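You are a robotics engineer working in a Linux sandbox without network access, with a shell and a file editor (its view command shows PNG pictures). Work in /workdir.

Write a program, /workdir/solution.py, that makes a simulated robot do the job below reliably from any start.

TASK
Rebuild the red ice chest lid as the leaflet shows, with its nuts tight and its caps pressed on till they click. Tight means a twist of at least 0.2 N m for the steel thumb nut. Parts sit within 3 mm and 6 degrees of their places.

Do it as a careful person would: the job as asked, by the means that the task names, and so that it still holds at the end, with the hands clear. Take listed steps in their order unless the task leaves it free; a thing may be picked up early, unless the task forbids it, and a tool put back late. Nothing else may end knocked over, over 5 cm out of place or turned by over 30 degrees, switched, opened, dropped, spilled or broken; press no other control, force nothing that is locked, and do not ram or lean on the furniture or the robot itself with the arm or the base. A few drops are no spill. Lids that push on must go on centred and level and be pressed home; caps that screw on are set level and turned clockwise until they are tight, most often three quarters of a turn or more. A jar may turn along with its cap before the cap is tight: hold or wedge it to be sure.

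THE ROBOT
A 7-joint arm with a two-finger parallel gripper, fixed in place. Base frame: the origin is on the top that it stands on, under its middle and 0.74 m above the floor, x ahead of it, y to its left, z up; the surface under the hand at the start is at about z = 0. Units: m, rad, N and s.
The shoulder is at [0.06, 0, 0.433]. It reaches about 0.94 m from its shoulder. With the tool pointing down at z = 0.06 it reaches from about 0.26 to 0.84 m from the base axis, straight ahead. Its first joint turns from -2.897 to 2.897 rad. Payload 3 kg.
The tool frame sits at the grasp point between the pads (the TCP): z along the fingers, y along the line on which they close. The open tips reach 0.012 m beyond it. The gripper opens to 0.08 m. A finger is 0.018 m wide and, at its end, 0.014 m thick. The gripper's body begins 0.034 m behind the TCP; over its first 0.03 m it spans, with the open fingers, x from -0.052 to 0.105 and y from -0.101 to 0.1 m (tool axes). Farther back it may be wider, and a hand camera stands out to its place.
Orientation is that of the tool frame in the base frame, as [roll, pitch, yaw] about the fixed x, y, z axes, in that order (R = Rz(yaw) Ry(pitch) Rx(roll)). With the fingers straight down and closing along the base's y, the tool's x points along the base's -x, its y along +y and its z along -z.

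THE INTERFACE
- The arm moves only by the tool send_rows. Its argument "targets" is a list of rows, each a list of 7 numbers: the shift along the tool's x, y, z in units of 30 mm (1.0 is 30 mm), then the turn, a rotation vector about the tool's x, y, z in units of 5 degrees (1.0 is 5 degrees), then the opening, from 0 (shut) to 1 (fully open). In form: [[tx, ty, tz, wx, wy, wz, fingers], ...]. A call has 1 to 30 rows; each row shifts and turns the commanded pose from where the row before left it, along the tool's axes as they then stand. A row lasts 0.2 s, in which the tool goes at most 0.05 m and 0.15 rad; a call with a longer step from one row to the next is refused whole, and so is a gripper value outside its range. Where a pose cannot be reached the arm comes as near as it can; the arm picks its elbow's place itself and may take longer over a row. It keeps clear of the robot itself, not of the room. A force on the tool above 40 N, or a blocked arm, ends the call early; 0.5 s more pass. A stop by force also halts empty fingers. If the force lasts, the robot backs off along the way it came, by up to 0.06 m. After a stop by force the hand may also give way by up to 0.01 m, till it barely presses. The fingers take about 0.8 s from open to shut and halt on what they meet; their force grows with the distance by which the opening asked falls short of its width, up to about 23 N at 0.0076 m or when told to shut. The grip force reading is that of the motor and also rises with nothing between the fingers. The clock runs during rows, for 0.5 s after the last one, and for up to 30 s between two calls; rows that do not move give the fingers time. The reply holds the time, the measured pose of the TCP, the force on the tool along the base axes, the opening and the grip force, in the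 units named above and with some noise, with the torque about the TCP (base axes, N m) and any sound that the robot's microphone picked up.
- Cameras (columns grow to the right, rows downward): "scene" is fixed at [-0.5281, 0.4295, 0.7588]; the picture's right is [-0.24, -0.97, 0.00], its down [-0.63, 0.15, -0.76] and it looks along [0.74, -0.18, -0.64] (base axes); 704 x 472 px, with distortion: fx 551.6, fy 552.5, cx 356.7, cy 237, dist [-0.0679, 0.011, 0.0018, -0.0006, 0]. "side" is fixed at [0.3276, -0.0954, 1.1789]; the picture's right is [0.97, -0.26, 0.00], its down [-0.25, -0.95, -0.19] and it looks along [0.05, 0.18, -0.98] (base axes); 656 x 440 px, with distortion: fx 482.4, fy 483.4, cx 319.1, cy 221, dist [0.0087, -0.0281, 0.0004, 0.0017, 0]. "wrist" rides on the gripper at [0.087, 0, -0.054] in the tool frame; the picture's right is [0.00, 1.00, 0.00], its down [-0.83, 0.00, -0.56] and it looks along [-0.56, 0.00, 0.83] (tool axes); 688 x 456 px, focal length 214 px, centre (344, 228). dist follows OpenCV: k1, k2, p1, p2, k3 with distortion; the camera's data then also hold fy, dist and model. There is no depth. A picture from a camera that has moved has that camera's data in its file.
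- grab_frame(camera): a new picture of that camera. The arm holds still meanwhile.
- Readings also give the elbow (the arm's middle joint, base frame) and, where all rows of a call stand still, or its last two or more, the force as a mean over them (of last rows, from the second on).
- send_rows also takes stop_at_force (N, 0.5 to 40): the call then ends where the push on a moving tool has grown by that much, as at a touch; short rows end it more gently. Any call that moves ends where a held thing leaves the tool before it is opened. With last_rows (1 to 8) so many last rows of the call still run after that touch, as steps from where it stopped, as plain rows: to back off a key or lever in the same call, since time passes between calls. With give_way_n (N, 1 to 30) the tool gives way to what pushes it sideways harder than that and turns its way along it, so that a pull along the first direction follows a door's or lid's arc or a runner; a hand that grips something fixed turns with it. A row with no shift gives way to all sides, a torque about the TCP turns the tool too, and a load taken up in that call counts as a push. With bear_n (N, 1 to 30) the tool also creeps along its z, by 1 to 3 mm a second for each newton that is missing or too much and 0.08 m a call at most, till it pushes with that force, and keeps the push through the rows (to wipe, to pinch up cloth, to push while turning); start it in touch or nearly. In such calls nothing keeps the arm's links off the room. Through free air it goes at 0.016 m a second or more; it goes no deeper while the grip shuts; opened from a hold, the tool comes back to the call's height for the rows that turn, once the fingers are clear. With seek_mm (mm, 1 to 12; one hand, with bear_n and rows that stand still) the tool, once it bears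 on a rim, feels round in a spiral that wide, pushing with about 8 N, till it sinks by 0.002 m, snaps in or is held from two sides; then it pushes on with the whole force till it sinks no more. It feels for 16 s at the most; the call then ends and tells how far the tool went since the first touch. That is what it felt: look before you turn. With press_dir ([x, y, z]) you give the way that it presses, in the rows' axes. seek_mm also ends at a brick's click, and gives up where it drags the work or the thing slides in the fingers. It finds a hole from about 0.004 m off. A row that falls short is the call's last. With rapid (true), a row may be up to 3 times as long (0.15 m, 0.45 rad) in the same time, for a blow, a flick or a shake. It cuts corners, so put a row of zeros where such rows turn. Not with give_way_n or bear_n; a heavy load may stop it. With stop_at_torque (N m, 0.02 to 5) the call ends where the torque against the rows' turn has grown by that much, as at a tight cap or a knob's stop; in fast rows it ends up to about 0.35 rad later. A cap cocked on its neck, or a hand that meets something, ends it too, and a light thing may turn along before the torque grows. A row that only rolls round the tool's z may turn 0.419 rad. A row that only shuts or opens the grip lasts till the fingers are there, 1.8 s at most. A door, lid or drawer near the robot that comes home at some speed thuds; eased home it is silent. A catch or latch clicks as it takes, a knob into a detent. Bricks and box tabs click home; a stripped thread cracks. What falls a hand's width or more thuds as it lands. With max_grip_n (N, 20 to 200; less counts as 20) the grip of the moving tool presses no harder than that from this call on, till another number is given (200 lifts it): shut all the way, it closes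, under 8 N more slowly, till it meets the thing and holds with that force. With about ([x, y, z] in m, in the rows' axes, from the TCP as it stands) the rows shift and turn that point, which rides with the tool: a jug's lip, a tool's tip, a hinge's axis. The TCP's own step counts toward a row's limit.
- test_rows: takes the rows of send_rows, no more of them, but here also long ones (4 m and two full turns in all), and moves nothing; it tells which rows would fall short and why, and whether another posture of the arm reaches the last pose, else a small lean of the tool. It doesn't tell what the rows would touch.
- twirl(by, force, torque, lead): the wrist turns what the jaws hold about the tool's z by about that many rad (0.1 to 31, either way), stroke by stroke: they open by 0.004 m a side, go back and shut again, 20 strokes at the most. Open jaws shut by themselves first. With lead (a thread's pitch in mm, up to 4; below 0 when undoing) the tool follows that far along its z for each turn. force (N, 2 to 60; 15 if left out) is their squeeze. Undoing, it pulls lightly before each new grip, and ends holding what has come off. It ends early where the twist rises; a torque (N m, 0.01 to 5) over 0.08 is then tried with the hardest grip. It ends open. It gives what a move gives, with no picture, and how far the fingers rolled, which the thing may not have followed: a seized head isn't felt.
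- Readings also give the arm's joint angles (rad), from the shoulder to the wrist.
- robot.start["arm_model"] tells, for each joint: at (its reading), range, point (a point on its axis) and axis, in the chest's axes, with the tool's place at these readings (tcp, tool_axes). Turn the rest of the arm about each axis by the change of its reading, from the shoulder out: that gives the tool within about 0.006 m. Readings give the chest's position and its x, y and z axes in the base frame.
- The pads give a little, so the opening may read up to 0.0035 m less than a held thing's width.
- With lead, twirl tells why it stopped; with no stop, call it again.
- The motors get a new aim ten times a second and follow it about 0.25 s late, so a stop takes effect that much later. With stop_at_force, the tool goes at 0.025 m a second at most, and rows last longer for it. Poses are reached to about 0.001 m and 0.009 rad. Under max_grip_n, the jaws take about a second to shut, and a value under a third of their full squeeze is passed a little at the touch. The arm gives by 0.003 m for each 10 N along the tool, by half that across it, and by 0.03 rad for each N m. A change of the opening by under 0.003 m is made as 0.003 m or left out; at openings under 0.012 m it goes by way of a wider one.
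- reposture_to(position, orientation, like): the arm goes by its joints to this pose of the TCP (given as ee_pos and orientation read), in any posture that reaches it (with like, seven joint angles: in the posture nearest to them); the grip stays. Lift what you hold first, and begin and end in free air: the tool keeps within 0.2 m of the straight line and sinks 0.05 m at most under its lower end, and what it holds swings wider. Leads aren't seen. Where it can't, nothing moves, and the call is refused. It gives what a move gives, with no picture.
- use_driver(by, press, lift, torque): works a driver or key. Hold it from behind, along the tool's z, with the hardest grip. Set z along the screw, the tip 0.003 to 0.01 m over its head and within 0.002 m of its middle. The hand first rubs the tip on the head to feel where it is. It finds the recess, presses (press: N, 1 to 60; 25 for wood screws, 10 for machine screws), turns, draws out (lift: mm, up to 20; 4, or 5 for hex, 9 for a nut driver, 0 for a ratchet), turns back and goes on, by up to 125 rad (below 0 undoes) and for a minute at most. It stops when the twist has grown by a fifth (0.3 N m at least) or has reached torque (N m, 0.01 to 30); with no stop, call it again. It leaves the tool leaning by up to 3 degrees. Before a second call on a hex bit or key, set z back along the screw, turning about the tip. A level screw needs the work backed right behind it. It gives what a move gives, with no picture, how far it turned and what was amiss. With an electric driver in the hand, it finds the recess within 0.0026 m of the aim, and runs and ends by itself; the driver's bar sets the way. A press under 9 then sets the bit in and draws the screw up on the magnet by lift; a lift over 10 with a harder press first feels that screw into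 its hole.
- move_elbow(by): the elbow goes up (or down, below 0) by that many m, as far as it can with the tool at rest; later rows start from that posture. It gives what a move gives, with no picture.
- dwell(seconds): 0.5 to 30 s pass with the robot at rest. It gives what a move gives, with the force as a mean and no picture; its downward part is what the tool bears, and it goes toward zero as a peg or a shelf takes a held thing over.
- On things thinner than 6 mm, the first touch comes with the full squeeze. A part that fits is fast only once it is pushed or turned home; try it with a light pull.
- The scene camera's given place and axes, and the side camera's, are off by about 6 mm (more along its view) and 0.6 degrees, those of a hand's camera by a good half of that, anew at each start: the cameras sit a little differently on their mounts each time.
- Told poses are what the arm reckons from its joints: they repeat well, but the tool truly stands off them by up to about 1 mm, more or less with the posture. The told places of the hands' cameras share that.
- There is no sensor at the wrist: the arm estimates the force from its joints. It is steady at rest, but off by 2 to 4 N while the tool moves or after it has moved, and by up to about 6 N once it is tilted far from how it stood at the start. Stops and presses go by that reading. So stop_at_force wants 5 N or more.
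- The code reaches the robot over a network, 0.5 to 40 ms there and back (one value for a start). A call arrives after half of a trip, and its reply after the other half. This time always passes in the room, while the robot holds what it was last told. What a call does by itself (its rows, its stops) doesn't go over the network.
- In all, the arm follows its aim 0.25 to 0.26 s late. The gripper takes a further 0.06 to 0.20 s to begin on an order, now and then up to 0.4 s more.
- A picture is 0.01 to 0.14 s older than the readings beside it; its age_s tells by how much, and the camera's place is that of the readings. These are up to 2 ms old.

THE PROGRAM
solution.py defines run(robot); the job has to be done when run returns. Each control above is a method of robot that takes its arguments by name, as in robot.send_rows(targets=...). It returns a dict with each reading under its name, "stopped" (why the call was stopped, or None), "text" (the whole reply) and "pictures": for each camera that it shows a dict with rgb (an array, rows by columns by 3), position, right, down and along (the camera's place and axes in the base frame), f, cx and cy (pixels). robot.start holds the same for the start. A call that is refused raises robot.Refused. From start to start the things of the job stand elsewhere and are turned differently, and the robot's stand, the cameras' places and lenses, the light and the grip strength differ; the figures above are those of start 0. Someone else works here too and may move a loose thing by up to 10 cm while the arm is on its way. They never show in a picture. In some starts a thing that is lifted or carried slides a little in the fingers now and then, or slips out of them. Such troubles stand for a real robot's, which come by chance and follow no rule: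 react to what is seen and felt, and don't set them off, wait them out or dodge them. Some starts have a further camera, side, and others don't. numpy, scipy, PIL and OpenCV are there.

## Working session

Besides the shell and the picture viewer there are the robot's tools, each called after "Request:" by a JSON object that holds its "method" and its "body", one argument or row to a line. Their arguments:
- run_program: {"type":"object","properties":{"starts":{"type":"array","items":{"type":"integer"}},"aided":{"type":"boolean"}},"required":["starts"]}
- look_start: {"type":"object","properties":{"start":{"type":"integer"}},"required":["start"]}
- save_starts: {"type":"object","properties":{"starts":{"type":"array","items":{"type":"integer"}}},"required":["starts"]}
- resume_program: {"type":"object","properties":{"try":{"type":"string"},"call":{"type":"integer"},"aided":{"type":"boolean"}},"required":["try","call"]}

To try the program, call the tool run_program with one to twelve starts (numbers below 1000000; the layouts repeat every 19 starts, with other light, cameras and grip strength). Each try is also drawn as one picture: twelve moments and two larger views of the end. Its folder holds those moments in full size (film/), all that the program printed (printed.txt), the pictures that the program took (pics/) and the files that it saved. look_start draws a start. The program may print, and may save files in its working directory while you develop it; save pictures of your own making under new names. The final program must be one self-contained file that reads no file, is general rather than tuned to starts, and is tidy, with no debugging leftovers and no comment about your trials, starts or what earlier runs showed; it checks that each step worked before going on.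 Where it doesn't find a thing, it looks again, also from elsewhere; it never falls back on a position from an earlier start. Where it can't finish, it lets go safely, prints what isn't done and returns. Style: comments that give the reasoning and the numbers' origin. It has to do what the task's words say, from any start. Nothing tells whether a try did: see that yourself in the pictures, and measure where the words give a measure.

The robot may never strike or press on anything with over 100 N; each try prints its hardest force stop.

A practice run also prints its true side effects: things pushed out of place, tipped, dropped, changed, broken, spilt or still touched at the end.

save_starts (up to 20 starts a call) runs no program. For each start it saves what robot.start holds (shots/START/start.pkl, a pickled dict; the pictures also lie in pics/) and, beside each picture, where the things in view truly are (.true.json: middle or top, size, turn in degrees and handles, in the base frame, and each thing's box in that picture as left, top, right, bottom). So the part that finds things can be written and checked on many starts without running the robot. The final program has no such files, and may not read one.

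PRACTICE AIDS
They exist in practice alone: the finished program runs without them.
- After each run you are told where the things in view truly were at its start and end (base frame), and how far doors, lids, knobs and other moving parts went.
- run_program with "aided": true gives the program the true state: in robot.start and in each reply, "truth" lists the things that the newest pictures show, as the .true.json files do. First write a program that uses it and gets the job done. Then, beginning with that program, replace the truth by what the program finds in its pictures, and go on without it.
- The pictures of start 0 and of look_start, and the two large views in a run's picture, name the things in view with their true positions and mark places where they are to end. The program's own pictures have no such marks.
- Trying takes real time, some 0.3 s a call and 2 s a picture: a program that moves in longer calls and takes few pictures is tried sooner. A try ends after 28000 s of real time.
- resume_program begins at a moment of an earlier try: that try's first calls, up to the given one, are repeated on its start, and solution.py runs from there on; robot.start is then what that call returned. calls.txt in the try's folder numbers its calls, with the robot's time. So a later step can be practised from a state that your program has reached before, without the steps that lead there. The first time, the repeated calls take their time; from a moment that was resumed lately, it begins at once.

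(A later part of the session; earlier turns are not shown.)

```bash
cd /workdir; cat dev/src/40_vision.py dev/src/45_finding.py
```

```text
# ---------------------------------------------------------------------------
# Seeing: pictures, and the fit of a shape's edges to them.
# ---------------------------------------------------------------------------

class Camera:
    """A lens at a pose whose axes are the picture's right, its down and the line of sight."""

    def __init__(self, picture):
        self.pose = shift(*picture["position"])
        axes = np.stack([picture["right"], picture["down"], picture["along"]], 1)
        self.pose[:3, :3] = Rotation.from_matrix(axes).as_matrix()
        self.focal = np.array([picture["f"], picture.get("fy", picture["f"])], float)
        self.centre = np.array([picture["cx"], picture["cy"]], float)
        self.dist = np.array(picture.get("dist", np.zeros(5)), float)
        self.size = np.array(picture["rgb"].shape[1::-1])

    @property
    def eye(self):
        return self.pose[:3, 3]

    def project(self, points, pose=None):
        """Pixels of points; those behind the lens or far off its axis land outside the picture."""
        pose = self.pose if pose is None else pose
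        local = (points - pose[:3, 3]) @ pose[:3, :3]
        flat = local[..., :2] / np.maximum(local[..., 2:], 1e-4)
        if self.dist.any():
            (k1, k2, p1, p2, k3), x, y = self.dist, flat[..., 0], flat[..., 1]
            r2 = np.minimum(x * x + y * y, 4.0)
            radial = 1 + r2 * (k1 + r2 * (k2 + r2 * k3))
            flat = np.stack([x * radial + 2 * p1 * x * y + p2 * (r2 + 2 * x * x),
                             y * radial + 2 * p2 * x * y + p1 * (r2 + 2 * y * y)], -1)
        return np.clip(flat * self.focal + self.centre, -3000, 3000)

    def meets(self, pixels, z):
        """Where the pixels' rays meet the level z; far away if they point upward."""
        flat = cv2.undistortPoints(((pixels - self.centre) / self.focal).reshape(-1, 1, 2), np.eye(3), self.dist)
        rays = np.c_[flat[:, 0], np.ones(len(flat))].reshape(*pixels.shape[:-1], 3) @ self.pose[:3, :3].T
        return self.eye + rays * (z - self.eye[2]) / np.minimum(rays[..., 2:], -1e-3)


def sample(image, pixels, outside=0):
    """An image's values at pixels given as rows x columns x 2."""
    return cv2.remap(image, pixels.astype(np.float32), None, cv2.INTER_LINEAR, borderValue=[outside] * 3)


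def paint(mask, pixels, value):
    """Fill the convex hull of the pixels, to a sixteenth of a pixel."""
    cv2.fillConvexPoly(mask, cv2.convexHull(np.rint(pixels * 16).astype(np.int32)), value, shift=4)


def past_hand(camera, opening):
    """The mask of pixels that look past the hand; `camera` stands in the tool frame.

    The outlines are those of the fingers and of the body's lower edge, 2 mm larger all round.
    """
    mask = np.ones(camera.size[::-1], np.uint8)
    for side in (-1, 1):
        pad = lattice((-11, 11), (-2, 16), (14, -8))
        root = np.vstack([pad[pad[:, 2] < 0], lattice((-14, 14), (0, 30), (-36,))])
        for corners in (pad, root):
            paint(mask, camera.project((corners * MM + (0, opening / 2, 0)) * (1, side, 1)), 0)
    mask[int(camera.project(np.array([22 * MM, 0, -32 * MM]))[1]):] = 0
    return mask


class View(Camera):
    """A picture with its camera. `clear` marks the pixels that may be used, `screens` what is held.

    `doubt` is how far off it may show a place: 6 mm and 0.6 degrees at a metre, if uncalibrated.
    """

    def __init__(self, picture, mount=np.eye(4), clear=None, doubt=0.017, screens=()):
        super().__init__(picture)
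        self.told, self.doubt, self.screens = self.pose, doubt, screens
        self.pose = self.told @ mount
        self.tool = self.posture = None   # of the arm, where it took the picture on purpose
        self.rgb = picture["rgb"].astype(np.float32)
        self.clear = np.ones(self.rgb.shape[:2], np.uint8) if clear is None else clear

    def shows(self, points, boxes=(), border=3):
        """Whether each point is in the picture, neither behind the hand nor behind a box."""
        clear = cv2.erode(self.clear, np.ones((2 * border + 1,) * 2, np.uint8), borderValue=0)
        shown = sample(clear, self.project(points)[None])[0] > 0
        for box in (*boxes, *self.screens):
            shown &= ~box.hides(self.eye, points)
        return shown

    def table_mask(self, screens):
        """The usable pixels whose rays reach the table's level without meeting a box."""
        columns, rows = np.meshgrid(*[np.arange(2, size, 4) for size in self.size])
        ground = self.meets(np.stack([columns, rows], -1), 0)
        hidden = np.any([box.hides(self.eye, ground) for box in (*screens, *self.screens)], 0).astype(np.uint8)
        return self.clear * (cv2.resize(hidden * 255, tuple(self.size.tolist())) < 40)

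    @cached_property
    def tones(self):
        return np.log(cv2.GaussianBlur(self.rgb, (0, 0), 0.7) + 3)

    @property
    def redness(self):
        """About 0.7 on the wooden table, lit or shaded, and 0.1 on the parts."""
        return self.tones[..., 0] - self.tones[..., 1]

    @property
    def blueness(self):
        return self.tones[..., 2] - self.tones[..., 0]


class EdgeFit:
    """Moves a pose until the edges of a shape lie on edges in the pictures.

    `edges(view, pose)` gives rows of (point, tangent, outward normal) in the thing's own frame.
    `spread` tells for each of the six ways to move (about `pivot`) how far off the pose may be.
    With `bright`, the thing is known to be brighter than what lies outward of its edges.
    """

    STEP = 0.25  # pixels between the samples across an edge

    def __init__(self, views, edges, pose, spread, bright=False, pivot=None):
        self.views, self.edges, self.bright = views, edges, bright
        self.free = np.flatnonzero(spread)
        self.spread = np.array(spread, float)[self.free]
        self.pivot = pose if pivot is None else pivot
        self.rest = inverse(self.pivot) @ pose
        self.change = np.zeros(len(self.free))   # in units of the spread
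        self.support, self.count, self.matches = 0.0, 0, []
        self.doubt = self.spread.copy()
        self.search()
        for _ in range(3):
            self.refine()
        self.pose = self.moved(self.change)

    def moved(self, change):
        six = np.zeros(6)
        six[self.free] = change * self.spread
        return self.pivot @ nudge(six) @ self.rest

    def linearise(self, view):
        """Edge points, their pixels and normals there, and how the free moves shift them."""
        pose = self.moved(self.change)
        rows = self.edges(view, pose)
        points = rows[:, 0]
        pixels = view.project(carry(pose, points))
        along, outward = (view.project(carry(pose, points + rows[:, k] * 0.2 * MM)) - pixels for k in (1, 2))
        normals = unit(along[:, ::-1] * (1, -1))
        normals *= np.where((normals * outward).sum(1) < 0, -1, 1)[:, None]
        shifts = [((view.project(carry(self.moved(self.change + 0.01 * way), points)) - pixels) * normals).sum(1)
                  for way in np.eye(len(self.free))]
        return points, pixels, normals, np.stack(shifts, 1) / 0.01

    def strengths(self, view, pixels, normals, reach):
        """How clear an edge is (0 to 1) at each offset, up to `reach` pixels, along each normal."""
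        offsets = np.arange(-reach - 2, reach + 2.01, self.STEP)
        line = pixels[:, None] + offsets[:, None] * normals[:, None]
        along = (normals[:, ::-1] * (1, -1))[:, None]
        profile = sum(sample(view.rgb, line + k * along) for k in (-1.5, -0.5, 0.5, 1.5)) / 4
        slope = gaussian_filter1d(profile, 0.6 / self.STEP, axis=1, order=1) / self.STEP
        slope = np.maximum(-slope[..., 1], 0) * 1.7 if self.bright else np.linalg.norm(slope, axis=-1)
        cut = int(2 / self.STEP)
        # Grain and wood texture give 2 to 4 grey levels a pixel, a part's outline 10 and more.
        return (slope / (slope + 10))[:, cut:-cut]

    def search(self):
        """Try a grid over the three freest moves, so that the fit starts on the right edges."""
        found = [(view, *self.linearise(view)[1:]) for view in self.views]
        found = [item for item in found if len(item[1])]
        if not found:
            return
        effect = np.percentile(np.abs(np.vstack([item[3] for item in found])), 90, axis=0)
        counts = np.where(effect >= np.sort(effect)[-3:][0], np.clip(np.ceil(effect), 1, 10), 0).astype(int)
        grid = lattice(*[np.arange(-count, count + 1) / max(count, 1) for count in counts])
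        blur = max(0.5, (effect / np.maximum(counts, 1))[counts > 0].max() / 2)
        score = np.zeros(len(grid))
        for view, pixels, normals, shifts in found:
            reach = int(min(effect.sum() + 3, 60))
            strength = gaussian_filter1d(self.strengths(view, pixels, normals, reach), blur / self.STEP, axis=1)
            index = np.rint((grid @ shifts.T + reach) / self.STEP).astype(int).clip(0, strength.shape[1] - 1)
            score += strength[np.arange(len(pixels)), index].sum(1)
        self.change = grid[np.argmax(score * (1 - 0.02 * (grid ** 2).sum(1)))]

    def refine(self, reach=2):
        """Match each point with the clearest edge near it and solve for the least robust error."""
        self.matches, parts = [], []
        for view in self.views:
            points, pixels, normals, shifts = self.linearise(view)
            if not len(points):
                continue
            strength = self.strengths(view, pixels, normals, reach)
            peak, rows = strength[:, 1:-1].argmax(1) + 1, np.arange(len(points))
            before, best, after = (strength[rows, peak + k] for k in (-1, 0, 1))
            weight = np.where((best >= before) & (best >= after) & (best > 0.2), best, 0)
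            between = np.clip(0.5 * (before - after) / np.minimum(before - 2 * best + after, -1e-9), -1, 1)
            offsets = (peak + between) * self.STEP - reach
            parts.append((shifts, offsets, weight))
            good = weight > 0
            self.matches.append((view, points[good], (pixels + offsets[:, None] * normals)[good], normals[good]))
        if not parts:
            self.support, self.count = 0.0, 0
            return
        shifts, offsets, weight = (np.concatenate(column) for column in zip(*parts))
        step = np.zeros(len(self.free))
        for _ in range(6):
            trust = weight / (1 + ((offsets - shifts @ step) / 0.6) ** 2)
            normal = shifts.T @ (shifts * trust[:, None]) + np.eye(len(step))
            step = np.linalg.solve(normal, shifts.T @ (trust * offsets) - self.change)
        self.change = self.change + step
        self.doubt = np.sqrt(np.diag(np.linalg.inv(normal))) * self.spread
        self.count = int(((weight > 0) & (np.abs(offsets - shifts @ step) < 0.8)).sum())
        self.support = self.count / len(offsets)


def calibrate(matches, mount, shell):
    """The hand camera's true place on its mount, and the shell's pose, from matched edges.

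    Views from several sides part the two; the deck's known height fixes the scale.
    """
    def errors(x):
        moved, pose = nudge(x[:6] * MM), shell @ level(*x[6:] * MM)
        misses = [((view.project(carry(pose, points), view.told @ moved) - pixels) * normals).sum(1)
                  for view, points, pixels, normals in matches]
        return np.concatenate(misses + [x[:3] / 8, x[3:6] / 12])  # twice the mount's stated errors

    first = np.r_[mount[:3, 3], Rotation.from_matrix(mount[:3, :3]).as_rotvec(), 0, 0, 0] / MM
    x = least_squares(errors, first, loss="soft_l1", f_scale=0.3, diff_step=None, max_nfev=25).x
    return nudge(x[:6] * MM), shell @ level(*x[6:] * MM)


def contrast(image):
    """Local contrast, clipped so that no one bright thing outweighs a pattern."""
    return np.clip(image - cv2.GaussianBlur(image, (0, 0), 5), -0.15, 0.15)


def shell_guesses(views, cell=4 * MM):
    """Likely poses of the shell, the best first: its pale deck and darker pockets seen from above."""
    xs = np.arange(-0.9, 0.9, cell)
    ground = np.stack([*np.meshgrid(xs, xs), np.full((len(xs),) * 2, DECK)], -1)
    maps = []
    for view in views:
        pixels = view.project(ground)
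        seen = cv2.erode(sample(view.clear, pixels), np.ones((9, 9), np.uint8))
        maps.append(contrast(np.log(sample(view.rgb, pixels)[..., 1] + 4)) * seen)
    u, v = np.meshgrid(*[np.arange(-0.2, 0.2 + cell / 2, cell)] * 2)
    found = []
    for yaw in np.arange(0, 180, 3) * DEG:
        x, y = np.abs(u * np.cos(yaw) + v * np.sin(yaw)), np.abs(v * np.cos(yaw) - u * np.sin(yaw))
        pattern = ((x < SHELL_SIZE[0]) & (y < SHELL_SIZE[1])).astype(np.float32)
        for middle, length in POCKETS:
            pattern[(np.abs(x - middle) < POCKET_WIDTH / 2) & (y < length / 2)] = 0.6
        pattern = contrast(pattern)
        score = sum(np.maximum(cv2.filter2D(image, -1, pattern), 0) for image in maps) / (pattern ** 2).sum()
        for _ in range(3):
            _, best, _, (column, row) = cv2.minMaxLoc(score)
            found.append((best, level(xs[column], xs[row], yaw)))
            cv2.circle(score, (column, row), 12, 0, -1)
    guesses = []
    for _, pose in sorted(found, key=lambda item: -item[0]):
        if all(apart(pose, other) > 0.05 for other in guesses):
            guesses.append(pose)
    return guesses



def part_edges(kind, screens=()):
    """For EdgeFit: the edges of a part that show in a view."""
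    def edges(view, pose):
        rows = SHAPES[kind].edges(carry(inverse(pose), [view.eye])[0])
        return rows[view.shows(carry(pose, rows[:, 0]), [*STAND, *screens])]
    return edges


def swing_of(part, doubt):
    """The turn that moves a part's rim by `doubt`, 12 degrees at most; none for an upright drum."""
    return min(12 * DEG, doubt / part.shape.radius) if PERIOD[part.kind] or abs(part.pose[2, 2]) < 0.999 else 0


def fit_part(views, part, doubt, screens=(), rise=0.0, lean=0.0):
    """Fit a part that may have slid by `doubt`, and may lie higher or lower and lean otherwise."""
    return EdgeFit(views, part_edges(part.kind, screens), part.pose,
                   (doubt, doubt, rise, lean, lean, swing_of(part, doubt)), pivot=shift(*part.middle))


def ways_to_lie(kind, spot, doubt, boxes):
    """A part on each face that it can rest on, turned all round, and lowered at a spot onto upright boxes."""
    shape = SHAPES[kind]
    leans = {"nut": [(0, 0), (35, 0), (66, 0), (90, 0), (135, 0), (180, 0)],   # at 66 degrees it rests on both rims
             "cap": [(0, 0), (90, 0), (180, 0)], "liner": [(0, 0)],
             "long foam": [(0, 0), (25, 0), (0, 40), (0, 90), (90, 0)],
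             "hinge": [(0, 0), (180, 0), (90, 0), (-90, 0), (0, 90), (0, -90), (30, 0), (-30, 0), (0, 30), (0, -30)]}
    for lean in leans.get(kind, leans["long foam" if "foam" in kind else "hinge"]):
        pose = turn(*np.array(lean) * DEG) @ shift(*-shape.middle)
        step = 2 * swing_of(Part(kind, pose), doubt) or 2 * np.pi
        for yaw in np.arange(0, (PERIOD[kind] if lean == (0, 0) else 0) or 2 * np.pi, step):
            part = Part(kind, level(*spot[:2], yaw) @ pose, 1.0)
            # Only what is under its inner half surely bears it.
            under = carry(part.pose, shape.middle + (shape.spheres[:, :3] - shape.middle) / 2)
            tops = [box.corners()[:, 2].max() for box in boxes if (np.abs(box.local(under)[:, :2]) < box.half[:2]).all(1).any()]
            yield part.within(shift(z=max(tops) - carry(part.pose, shape.corners)[:, 2].min()))


def fit_stray(views, guesses, doubt, screens):
    """The pose that best explains the views, among the guesses and what lies near them; with its support."""
    def better(part, *spread):
        fit = fit_part(views, part, spread[0], screens, *spread[1:])
        return Part(part.kind, fit.pose, fit.support * min(1, fit.count / 40))

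    parts = [better(guess, doubt, 4 * MM * guess.awry) for guess in guesses]
    lean = min(20 * DEG, 0.015 / parts[0].shape.radius)
    for keep, scale in ((8, 1), (4, 0.7), (2, 0.4)):
        parts = sorted(parts, key=lambda part: -part.merit)[:keep]
        parts = [max(part, better(part, 4 * MM * scale, 5 * MM * scale, lean * scale), key=lambda part: part.merit)
                 for part in parts]
    return max(parts, key=lambda part: part.merit)


def changes(before, after):
    """How clearly (0 to 1) each pixel has changed, beyond what exposure or a pixel's shift explains."""
    old, near = before.tones + np.median(after.tones - before.tones), np.ones((3, 3), np.uint8)
    excess = np.maximum(after.tones - cv2.dilate(old, near), cv2.erode(old, near) - after.tones).max(-1)
    return np.clip((excess - 0.05) / 0.1, 0, 1).astype(np.float32)


class Plan:
    """A stretch of table seen from above, merged from several views.

    Each view is thrown onto the levels of a part's top and bottom. What is not wood on both, in
    most views, is a footprint; gloss and knots in the wood move from view to view and drop out.
    """

    CELL = 2 * MM

    def __init__(self, views, frame, low, high, deck_colour, screens):
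        """`screens` are boxes that may stand between the cameras and the table."""
        self.views, self.frame, self.low, self.deck_colour = views, frame, np.array(low), deck_colour
        x, y = np.meshgrid(*[np.arange(a, b, self.CELL) for a, b in zip(low, high)])
        self.ground = carry(frame, np.stack([x, y, 0 * x], -1))
        self.free = np.ones(x.shape, np.uint8)
        self.masks, self.weights = [view.table_mask(screens) for view in views], []
        for view in views:   # near and steep views count most
            distance = np.linalg.norm(self.ground - view.eye, axis=-1)
            self.weights.append((view.eye[2] / distance ** 2) ** 2 * (distance < 0.55))

    def exclude(self, box):
        paint(self.free, (carry(inverse(self.frame), box.corners())[:, :2] - self.low) / self.CELL, 0)

    def merge(self, images, levels):
        """The weighted mean over the views of the least value on the levels; 0.25 where unseen."""
        total, weight = 0.25e-3, 1e-3
        for view, image, mask, share in zip(self.views, images, self.masks, self.weights):
            pixels = [view.project(self.ground + (0, 0, z)) for z in levels]
            share = share * np.min([sample(mask, place) for place in pixels], 0)
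            total = total + share * np.min([sample(image, place) for place in pixels], 0)
            weight = weight + share
        return (total / weight).astype(np.float32)

    def footprints(self, kind, levels):
        red, green, blue = self.deck_colour
        if "foam" in kind:   # log(blue / red) lies 0.6 above the deck's on foam, and below it on wood
            likeness = [(view.blueness - np.log(blue / red) - 0.1) / 0.2 for view in self.views]
        else:                # log(red / green) lies 0.3 (gloss) to 0.6 above the deck's on wood
            likeness = [(np.log(red / green) + 0.28 - view.redness) / 0.16 for view in self.views]
        return self.merge([np.clip(image, 0, 1).astype(np.float32) for image in likeness], levels)

    def pattern(self, kind, yaw):
        """A footprint (sum 1) with a 6 mm ring round it (sum -1)."""
        shape = SHAPES[kind]
        half = int(shape.radius / self.CELL) + 6
        fine = np.zeros((4 * (2 * half + 1),) * 2, np.uint8)
        for solid in shape.solids:
            paint(fine, 4 * (carry(turn(z=yaw), solid.corners)[:, :2] / self.CELL + half) + 1.5, 1)
        ring = cv2.dilate(fine, cv2.getStructuringElement(cv2.MORPH_ELLIPSE, (25, 25))) - fine
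        inside, ring = (cv2.resize(image.astype(np.float32), None, fx=0.25, fy=0.25, interpolation=cv2.INTER_AREA)
                        for image in (fine, ring))
        return inside / inside.sum() - ring / ring.sum()

    def match(self, kind, levels):
        """For each cell the best score of the kind's pattern, and its turn."""
        image = self.footprints(kind, levels) * self.free
        yaws = np.arange(0, PERIOD[kind] + 0.01, (3 if kind == "liner" else 7.5) * DEG)
        scores = np.array([cv2.filter2D(image, -1, self.pattern(kind, yaw), borderType=cv2.BORDER_REPLICATE)
                           for yaw in yaws])
        return scores.max(0), yaws[scores.argmax(0)]

    def best(self, kind, scores, yaws):
        cell = np.unravel_index((scores * self.free).argmax(), scores.shape)
        x, y = self.low + np.array(cell[::-1]) * self.CELL
        return Part(kind, self.frame @ level(x, y, yaws[cell]), scores[cell] * self.free[cell])

    def parts(self):
        """All that looks like a part. Large ones go first, as a small pattern also fits their corners."""
        found = []
        for rivals in RIVALS:
            matches = {kind: self.match(kind, LEVELS[kind]) for kind in rivals}
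            while True:
                part = max((self.best(kind, *matches[kind]) for kind in rivals), key=lambda part: part.merit)
                if part.merit < 0.42:   # real parts score 0.55 to 0.9
                    break
                found.append(part)
                self.exclude(part.box(3 * MM))
        return found

    def likely_spots(self, kind):
        """Where a part of a kind may lie, however turned: its pattern is tried at half its height."""
        matches = self.match(kind, (min(SHAPES[kind].height, 0.022) / 2,))
        for _ in range(3):
            part = self.best(kind, *matches)
            note("spot", part.middle, round(float(part.merit), 2))
            if part.merit > 0.2:
                yield part.middle
            self.exclude(part.box(8 * MM))
```

```bash
cd /workdir; cat dev/src/50_bench.py
```

```text
# ---------------------------------------------------------------------------
# What stands where, and the looks that find it out.
# ---------------------------------------------------------------------------

LEAFLET_LEAN = turn(x=60 * DEG)
LEAFLET_SIZE = (0.214, 0.306)  # half its width, and its length up the slope
LEAFLET_BEHIND = 0.236         # its foot stands about this far behind the nest's middle
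NEIGHBOUR = -0.39              # another job fills the table to the left of this


class Bench:
    """The state of the workplace. Its frame is the nest's, with y pointing away from the robot."""

    CELL = 5 * MM
    LINE = np.arange(-0.9, 0.9, CELL)   # the cells' places along either axis

    def __init__(self):
        self.frame = None
        self.nest = None       # the shell's pose between its cleats
        self.shell = None
        self.leaflet = None    # the middle of its lower edge
        self.wood = None       # the cells that have been seen as bare table
        self.bounds = None     # how far the table has been seen to reach: right, near, far
        self.loose = []        # parts on the table
        self.mounted = []      # parts on the shell, with poses in the shell's frame
        self.held = None       # the part in the hand, with its pose in the tool frame
        self.strays = []       # parts that have fallen, in the poses in which they were last known
        self.phantoms = []     # what looked like a part from afar, but not from close by
        self.reserved = []     # boxes round places that are to stay free

    def discard(self, part):
        """Strike a part off the list. One that lay awry was real, and has to be looked for again."""
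        self.loose.remove(part)
        (self.strays if part.awry else self.phantoms).append(part)

    def settle(self, shell, views, paleness):
        """Begin the bench anew from the shell's pose."""
        self.nest = self.shell = self.frame = shell
        if carry(inverse(shell), [(*AXIS, 0)])[0, 1] > 0:
            self.frame = shell @ turn(z=np.pi)
        self.wood = None
        self.see_table(views, paleness)

    def wood_in(self, view, paleness):
        """The cells that a view shows as wood, which is much redder than the pale things."""
        x, y = np.meshgrid(self.LINE, self.LINE)
        pixels = view.project(carry(self.frame, np.stack([x, y, 0 * x], -1)))
        wood = sample(view.redness * view.clear, pixels) > paleness + 0.28
        return binary_erosion(wood, iterations=1 + int(view.doubt / self.CELL))

    def see_table(self, views, paleness):
        """Extend the table's known bounds by the rows and columns that hold 10 cm of wood."""
        self.wood = np.any([self.wood_in(view, paleness) for view in views]
                           + [self.wood] * (self.wood is not None), 0)
        self.bounds = []
        for axis, side in ((0, 1), (1, -1), (1, 1)):
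            lacking = (self.wood.sum(axis) * self.CELL < 0.1) & (side * self.LINE > 0.3)
            self.bounds.append(side * np.abs(self.LINE[lacking]).min(initial=0.9))

    def is_table(self, points):
        """For each set of points, whether all are over the table and most have been seen bare."""
        local = carry(inverse(self.frame), points)[..., :2]
        bare = sample(self.wood.astype(np.float32), (local - self.LINE[0]) / self.CELL)
        return (bare.mean(-1) > 0.6) & (local.min(-2) > (NEIGHBOUR, self.bounds[1] + 0.01)).all(-1)

    def furniture(self):
        """What the arm keeps off besides the job: walls, leaflets and the neighbouring job.

        Walls stand 1 cm beyond where the table ends, behind and to the right. Until the leaflet
        has been seen it may be 8 cm along and 3 cm across from its place behind the nest.
        """
        right, _, far = self.bounds
        behind, (half, length) = self.frame @ shift(y=LEAFLET_BEHIND), LEAFLET_SIZE
        stand, along, across = (behind, 0.08, 0.03) if self.leaflet is None else (self.leaflet, 0, 0)
        return [Box((-half - along, 0, -0.2), (half + along, length, across), stand @ LEAFLET_LEAN, 8 * MM),
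                Box((-0.8, 0, -0.2), (-0.29, length, 0.015), behind @ LEAFLET_LEAN),
                Box((-1.2, -0.15, 0), (NEIGHBOUR - 0.01, 0.3, 0.045), self.frame),
                Box((-1.2, -0.15, 0), (NEIGHBOUR - 0.07, 0.3, 0.2), self.frame),
                Box((-2, far, 0), (2, 2, 2), self.frame),
                Box((right, -2, 0), (2, 2, 2), self.frame)]

    def cleats(self):
        """The four strips of the nest, 12 mm high."""
        ends = [((-45, 99, 0), (45, 114, 12)), ((149, -38, 0), (164, 38, 12))]
        return [Box(np.array(low) * MM, np.array(high) * MM, self.nest @ turn(z=yaw))
                for (low, high), yaw in product(ends, (0, np.pi))]

    def shell_boxes(self):
        """The shell's body, its studs and posts, and what is mounted on it."""
        boxes = [Box(SHELL_SIZE * (-1, -1, 0), SHELL_SIZE, self.shell)]
        boxes += [Box((*xy, DECK), (*xy, STUD_TOP - 3 * MM), self.shell, 3 * MM) for xy in (*STUDS, *POSTS)]
        return boxes + self.mounted_boxes(self.shell)

    def mounted_boxes(self, shell, pad=0.0):
        return [box for part in self.mounted for box in part.within(shell).boxes(pad)]

    def obstacles(self, *but):
        """All that stands in the hand's way, but for what it holds and the parts named."""
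        if self.shell is None:
            return []
        lifted = any(part and part.kind in WHOLE for part in (self.held, *but))
        loose = [part.box(2 * MM) for part in self.loose if part not in but]
        return self.furniture() + self.cleats() + ([] if lifted else self.shell_boxes()) + loose

    def shell_edges(self, view, pose):
        """The deck's rim and the rims of its empty pockets, as far as they show."""
        rows = np.concatenate([RIM] + POCKET_RIMS)
        return rows[view.shows(carry(pose, rows[:, 0]), STAND + self.mounted_boxes(pose, 2 * MM))]

    def shell_in(self, view, near):
        """The shell's pose as one close view shows it round a point, or None.

        It includes the play of the arm's joints in that posture, so it suits the next move only.
        """
        fit = EdgeFit([view], self.shell_edges, self.shell, (2.5 * MM, 2.5 * MM, 0.5 * MM, 0, 0, 1 * DEG),
                      bright=True, pivot=shift(*near))
        note("shell", round(fit.support, 2), fit.count, fit.change * fit.spread / MM, fit.doubt / MM)
        return shift(z=-fit.pose[2, 3]) @ fit.pose if fit.support > 0.7 and fit.count > 15 else None

    def find_leaflet(self, views, paleness):
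        """Place the leaflet where its lower and right edges best part the white sheet from the wood."""
        half, slope = LEAFLET_SIZE[0], LEAFLET_LEAN[:3, 1]
        pairs = [((x, 0, 0) + gap * slope, (x, -gap, 0))
                 for x, gap in lattice(np.linspace(-half, half, 16), (3 * MM, 8 * MM))]
        pairs += [((half - gap, 0, 0) + up * slope, (half + gap, 0, 0) + up * slope)
                  for up, gap in lattice(np.arange(2, 26, 4) * MM, (3 * MM, 8 * MM, 14 * MM))]
        poses = np.array([self.frame @ level(*place) for place in lattice(
            np.arange(-0.09, 0.09, 4 * MM), np.arange(0.2, 0.27, 3 * MM), np.arange(-5, 6) * DEG)])
        points, scores = carry(poses, np.reshape(pairs, (-1, 3))), 0.0
        for view in [view for view in views if apart(view.pose, self.frame @ shift(y=LEAFLET_BEHIND)) < 0.6]:
            pixels = view.project(points)
            wood = sample(np.clip((view.redness - paleness - 0.12) / 0.16, 0, 1).astype(np.float32), pixels)
            seen = sample(view.clear, pixels)
            scores += ((wood[:, 1::2] - wood[:, ::2]) * seen[:, 1::2] * seen[:, ::2]).sum(1)
        self.leaflet = poses[np.argmax(scores)]

    def plan(self, views, deck_colour, place=None, reach=2.0):
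        """The table as the views show it, within `reach` of a place."""
        right, near, far = self.bounds
        middle = (inverse(self.frame) @ (self.frame if place is None else place))[:2, 3]
        low, high = np.maximum((NEIGHBOUR, near), middle - reach), np.minimum((right, far), middle + reach)
        shell = self.shell_boxes()[:1] + self.mounted_boxes(self.shell)
        plan = Plan(views, self.frame, low, np.maximum(high, low + 0.01), deck_colour, STAND + self.furniture() + shell)
        for box in self.cleats() + shell + [part.box(3 * MM) for part in self.loose if part.awry]:
            plan.exclude(box)
        return plan

    def relist(self, plan, covered):
        """Take the flat parts from a plan, as far as it is meant to have `covered` them."""
        parts = list(filter(covered, plan.parts()))
        for part, phantom in product(parts, self.phantoms):
            if apart(part.pose, phantom.pose) < 8 * MM:
                part.merit /= 2
        self.loose = [part for part in self.loose if part.awry or not covered(part)] + parts
        note("listed", [(p.kind, p.pose[:2, 3].round(3).tolist(), round(float(p.merit), 2)) for p in parts])


class Eyes:
    """Aims the hand camera and keeps the bench up to date."""

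    def __init__(self, arm, bench):
        self.arm, self.bench = arm, bench
        self.lens = Camera(arm.robot.start["pictures"]["wrist"])   # in the tool frame
        self.lens.pose = inverse(arm.pose) @ self.lens.pose
        self.mount = np.eye(4)
        self.deck_colour = np.array([125.0, 110.0, 90.0])   # beige; measured once the shell is found
        self.portraits = []    # the last views of the lid in good order

    @property
    def paleness(self):
        return np.log(self.deck_colour[0] / self.deck_colour[1])

    def snap(self):
        picture = self.arm.robot.grab_frame(camera="wrist")["pictures"]["wrist"]
        screens = self.bench.held.within(self.arm.pose).boxes(3 * MM) if self.bench.held else []
        view = View(picture, self.mount, past_hand(self.lens, self.arm.opening), 0.0, screens)
        view.tool, view.posture = self.arm.aim, self.arm.joints
        return view

    def aims(self, target, distances, tilts=(0, 20, -20, 40), rows=(130, 210)):
        """Tool poses that show the target in the picture's middle column, from all sides."""
        poses = []
        for distance, tilt, row, yaw in product(distances, tilts, rows, np.arange(0, 360, 30)):
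            ray = self.lens.pose[:3, :3] @ unit(np.array([0, (row - self.lens.centre[1]) / self.lens.focal[1], 1]))
            poses.append(shift(*target) @ turn(z=yaw * DEG) @ DOWN @ turn(y=tilt * DEG)
                         @ shift(*-(self.lens.eye + distance * ray)))
        return np.array(poses)

    def sharpness(self, poses, points):
        """For each tool pose and each point on a level face, the pixels to a millimetre; 0 if unseen."""
        clear = cv2.erode(past_hand(self.lens, self.arm.opening), np.ones((25, 25), np.uint8), borderValue=0)
        local = carry(np.linalg.inv(poses), points)
        seen = sample(clear, self.lens.project(local)) > 0
        eyes = carry(poses, [self.lens.eye])[:, 0]
        for box in STAND + (self.bench.furniture() if self.bench.shell is not None else []):
            seen &= ~box.hides(eyes[:, None], points)
        distance = np.linalg.norm(points - eyes[:, None], axis=-1)
        steep = np.maximum(eyes[:, None, 2] - points[:, 2], 0) / distance
        return seen * self.lens.focal[0] * MM / distance * np.sqrt(steep)

    def look(self, poses, worth):
        """Take a picture from the worthiest of the poses that the arm can take with 12 mm to spare."""
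        boxes = [Box(-box.half, box.half, box.frame, box.pad + 0.012) for box in self.bench.obstacles()]
        usable = (worth > 0) & (self.arm.hand_gap(poses, self.arm.opening, boxes, self.arm.load) > 6 * MM)
        order = [i for i in np.argsort(-worth) if usable[i]]
        for first in range(0, min(len(order), 320), 16):
            batch = order[first:first + 16]
            postures, costs = self.arm.postures(poses[batch][:, None], self.arm.opening, boxes, self.arm.load)
            gain = worth[batch] / worth[order[0]] - 0.15 * costs
            for k in [k for k in np.argsort(-gain) if np.isfinite(costs[k])][:3]:
                try:
                    self.arm.travel(poses[batch[k]], postures[k])
                except Trouble:
                    if self.arm.dropped:
                        raise
                    continue
                return self.snap()
        return None

    def look_anew(self, target, points, distance, before):
        """A picture of the points round a target, from another side than the views `before`."""
        poses = self.aims(target, (distance, distance + 0.04))
        worth = np.minimum(self.sharpness(poses, points), 1.2).mean(1)
        for view in before:
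            turned = wrap(np.array([heading(pose) for pose in poses]) - heading(view.tool))
            worth *= np.clip(np.abs(turned), 0.1, 1.3)
        return self.look(poses, worth)

    def look_round(self, target, points, distances):
        """Pictures of the points round a target, each from another side."""
        views = []
        for distance in distances:
            views += filter(None, [self.look_anew(target, points, distance, views)])
        return views

    # -- the shell --

    def find_shell(self):
        """Find the shell and give close views of it. Where the first pictures mislead, add some from high above."""
        pictures = self.arm.robot.start["pictures"]
        views = [View(picture, clear=past_hand(self.lens, WIDE) if camera == "wrist" else None)
                 for camera, picture in pictures.items()]
        inward = np.append(AXIS + unit(self.arm.pose[:2, 3] - AXIS) * 0.33, 0.38)
        for again in range(3):
            for guess in shell_guesses(views)[:1 + again]:
                if close := self.study_shell(guess, views):
                    return close
            for yaw in np.arange(again * 45, 360, 90) * DEG:
                poses = np.array([shift(*inward) @ turn(z=yaw + more) @ DOWN for more in (0, 0.3, -0.3)])
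                views += filter(None, [self.look(poses, np.ones(3))])
        raise Trouble("the lid shell was not found")

    def study_shell(self, guess, views):
        """Look at the shell from five sides, which also calibrates the camera's mount."""
        bench, matches, close, taken = self.bench, [], [], []
        bench.settle(guess, views, self.paleness)
        rims = np.concatenate([RIM] + POCKET_RIMS)[::4, 0]
        for distance in (0.26, 0.17, 0.15, 0.17, 0.15):
            view = self.look_anew((*bench.shell[:2, 3], DECK), carry(bench.shell, rims), distance, taken)
            if view is None:
                continue
            taken.append(view)
            # Before the first calibration the camera's distance is uncertain too: try three.
            starts = [(0, (8 * MM, 8 * MM, 4 * MM, 0.005, 0.005, 2 * DEG))] if matches else [
                (z, (0.025, 0.025, 4 * MM, 0.005, 0.005, 5 * DEG)) for z in (-7 * MM, 0, 7 * MM)]
            fit = max((EdgeFit([view], bench.shell_edges, shift(z=z) @ bench.shell, spread, bright=True)
                       for z, spread in starts), key=lambda fit: fit.support)
            note("study", round(fit.support, 2), fit.count)
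            if fit.support < 0.7 or fit.count < 60:
                views.append(view)
                if not matches:
                    return []
                continue
            matches += fit.matches
            close.append(view)
            self.mount, bench.shell = calibrate(matches, self.mount, bench.shell)
            for view in close:
                view.pose = view.told @ self.mount
            bench.settle(bench.shell, views + close, self.paleness)
        if len(close) < 3:
            return []
        bench.nest = bench.shell = self.hinge_side_out(close)
        ribs = carry(bench.shell, lattice((-0.059, 0, 0.059), np.linspace(-0.06, 0.06, 7), (DECK,)))
        self.deck_colour = np.median([colour for view in close for colour in
                                      sample(view.rgb, view.project(ribs)[None])[0][view.shows(ribs, STAND)]], axis=0)
        return close

    def hinge_side_out(self, views):
        """Turn the shell's frame half round if its studs and pins stand where plain deck should be."""
        patch = lattice(np.arange(-5, 6) * MM, np.arange(-5, 6) * MM, (DECK,))
        marks = [(x + pin, y, 0) for (x, y), pin in product(STUDS, (-18 * MM, 0, 18 * MM))]
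        roughness = []
        for pose in (self.bench.shell, self.bench.shell @ turn(z=np.pi)):
            patches = [(view, carry(pose, patch + mark)) for view, mark in product(views, marks)]
            greens = [sample(view.rgb, view.project(points)[None])[0, :, 1] for view, points in patches
                      if view.shows(points, STAND).all()]
            roughness.append(np.median([green.std() / green.mean() for green in greens] or [0]))
        return self.bench.shell @ turn(z=np.pi * (roughness[1] > roughness[0]))

    def follow_shell(self):
        """Measure the shell anew from two sides: work on it shifts it, and so may other people."""
        bench, views = self.bench, []
        for distances, doubts in (((0.17, 0.22), (4 * MM, 20 * MM)), ((0.28, 0.28), (20 * MM,))):
            views += self.look_round((*bench.shell[:2, 3], DECK), carry(bench.shell, RIM[::4, 0]), distances)
            guesses = [bench.shell] if len(doubts) > 1 else [
                guess @ turn(z=np.pi * (guess[:, 0] @ bench.shell[:, 0] < 0)) for guess in shell_guesses(views)[:3]]
            for guess, doubt in product(guesses, doubts):
                fit = EdgeFit(views, bench.shell_edges, guess, (doubt, doubt, 0, 0, 0, doubt / 0.15), bright=True)
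                note("follow", round(fit.support, 2), fit.count, (inverse(bench.shell) @ fit.pose)[:2, 3] / MM, heading(inverse(bench.shell) @ fit.pose) / DEG)
                if fit.support > 0.7 and fit.count > 60:
                    bench.shell = fit.pose
                    return views
        raise Trouble("the shell was not found again")

    # -- the table --

    def table_points(self, cell):
        """Points of the table, between the neighbouring job and the walls, that the arm might reach."""
        right, near, far = self.bench.bounds
        points = carry(self.bench.frame, lattice(np.arange(-0.36, right - 0.02, cell),
                                                 np.arange(near + 0.02, far - 0.02, cell), (0.01,)))
        taken = np.any([box.distance(points) < 0 for box in STAND + self.bench.furniture() + self.bench.shell_boxes()], 0)
        return points[~taken & (np.linalg.norm(points[:, :2] - AXIS, axis=1) < 0.95)]

    def cover(self, views, enough=0.5):
        """Add pictures until they show all of the table with `enough` pixels to a millimetre."""
        points = self.table_points(0.04)
        poses = np.concatenate([self.aims(target, (0.3,), (0, -20, 30), (170,))[k % 2::2]
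                                for k, target in enumerate(self.table_points(0.12))])
        poses = poses[self.arm.hand_gap(poses, self.arm.opening, self.bench.obstacles()) > 0.02]
        covers, wanted = self.sharpness(poses, points) > enough, np.ones(len(points), bool)
        while len(views) < 24:
            for view in views:
                wanted &= self.sharpness(view.tool[None], points)[0] < 0.95 * enough
            worth = (covers & wanted).sum(1).astype(float)
            view = self.look(poses, worth * (worth >= 2))
            if view is None:
                break
            views.append(view)
            self.bench.see_table([view], self.paleness)

    def survey(self, views):
        """List all loose parts. Once the leaflet is placed, more of the table is known to be open."""
        if self.bench.leaflet is None:
            corner = carry(self.bench.frame, lattice(np.arange(0.12, 0.31, 0.03), (0.16, 0.19), (0,)))
            views += self.look_round(corner.mean(0), corner, (0.24, 0.24))
            self.bench.find_leaflet(views, self.paleness)
            note("leaflet", (inverse(self.bench.frame) @ self.bench.leaflet)[:2, 3] / MM)
        self.cover(views)
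        self.bench.relist(self.bench.plan(views, self.deck_colour), lambda part: True)

    def look_about(self, place, radius):
        """A plan of the table round a place; it runs on by half a liner's length."""
        points = self.table_points(0.02)
        points = points[np.argsort(np.linalg.norm(points[:, :2] - place[:2, 3], axis=1))[:int(np.pi * (radius / 0.02) ** 2)]]
        views = self.look_round((*place[:2, 3], 0), points, (0.22, 0.22, 0.18))
        return self.bench.plan(views, self.deck_colour, place, radius + 0.16)

    def search(self, place, radius=0.13):
        """List anew the parts round a place; by default as far as someone may have moved one."""
        self.bench.relist(self.look_about(place, radius), lambda part: apart(part.pose, place) < radius)

    # -- parts that have fallen --

    def spots_on_lid(self, kind):
        """Where the lid looks otherwise than in its last portraits, the likeliest spot first."""
        size, found = SHAPES[kind].radius, []
        spots = carry(self.bench.shell, lattice(np.arange(-0.18, 0.18, 3 * MM), np.arange(-0.13, 0.13, 3 * MM),
                                                (0.025, 0.037, 0.05)))
        for before in self.portraits:
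            self.arm.travel(before.tool, before.posture)
            after = self.snap()
            clear, pixels = (before.clear * after.clear).astype(np.float32), after.project(spots)[None]
            change = cv2.GaussianBlur(changes(before, after) * clear, (0, 0), 0.6 * size * after.focal[0] / 0.2)
            found.append(np.where(sample(clear, pixels) > 0.99, sample(change, pixels), np.nan)[0])
        # A change counts as far as both views show it, and half where only one can.
        score = np.nan_to_num(np.fmin.reduce(found) / (1 + np.isnan(found).sum(0))) if found else np.zeros(1)
        for _ in range(3):
            note("change", spots[score.argmax()], round(float(score.max()), 2))
            if score.max() < 0.08:
                break
            spot = spots[score.argmax()]
            yield spot
            score[np.linalg.norm(spots - spot, axis=1) < size + 0.015] = 0

    def spots_on_table(self, kind, plan):
        for part in self.bench.loose:
            if part.merit > 0.55:
                plan.exclude(part.box(3 * MM))
        return plan.likely_spots(kind)

    def spots_for(self, stray):
        """Where a part that has gone astray may lie. The pictures are taken only as they are needed."""
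        over_lid = self.bench.shell_boxes()[0].distance(stray.middle * (1, 1, 0)) < stray.shape.radius
        if over_lid:
            yield from self.spots_on_lid(stray.kind)
        yield from self.spots_on_table(stray.kind, self.look_about(stray.pose, 0.13))
        if not over_lid:
            yield from self.spots_on_lid(stray.kind)
        views = []
        self.cover(views)
        yield from self.spots_on_table(stray.kind, self.bench.plan(views, self.deck_colour))

    def study(self, kind, spot):
        """The part that lies at a spot in whatever way, as three close views show it; or None."""
        bench, size = self.bench, SHAPES[kind].radius
        views = self.look_round(spot, spot + np.c_[circle(size, sides=8), np.zeros(8)], (0.11 + 0.7 * size,) * 3)
        if len(views) < 2:
            return None
        doubt, boxes = max(10 * MM, size / 4), bench.shell_boxes()
        part = fit_stray(views, ways_to_lie(kind, spot, doubt, [TABLE] + bench.cleats() + boxes), doubt, boxes)
        note("studied", kind, part.middle, round(part.merit, 2), "tilt", np.arccos(part.pose[2, 2].clip(-1, 1)) / DEG)
        feet = carry(part.pose, part.shape.corners)[part.shape.corners[:, 2] < 1 * MM, 2]
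        if np.abs(feet).max() < 4 * MM:
            part.pose = fit_part(views, Part(kind, level(*part.pose[:2, 3], heading(part.pose))), 3 * MM, boxes).pose
        return Part(kind, part.pose, 1.0) if part.merit > 0.45 else None

    def hunt(self, stray):
        """Find a part that has fallen, and list it in place of whatever it was taken for."""
        bench = self.bench
        known = [part.within(bench.shell) for part in bench.mounted] + [part for part in bench.loose if part.merit > 0.55]
        for spot in self.spots_for(stray):
            part = self.study(stray.kind, spot)
            if part and all(np.linalg.norm(part.middle - other.middle) > 8 * MM for other in known):
                bench.loose = [other for other in bench.loose
                               if other.merit > 0.55 or part.box(5 * MM).distance(other.middle) > 0] + [part]
                return

    def round_up(self):
        """Look for everything that has gone astray."""
        while self.bench.strays:
            self.arm.set_fingers(WIDE)
            self.hunt(self.bench.strays[0])
            self.bench.strays.pop(0)
```

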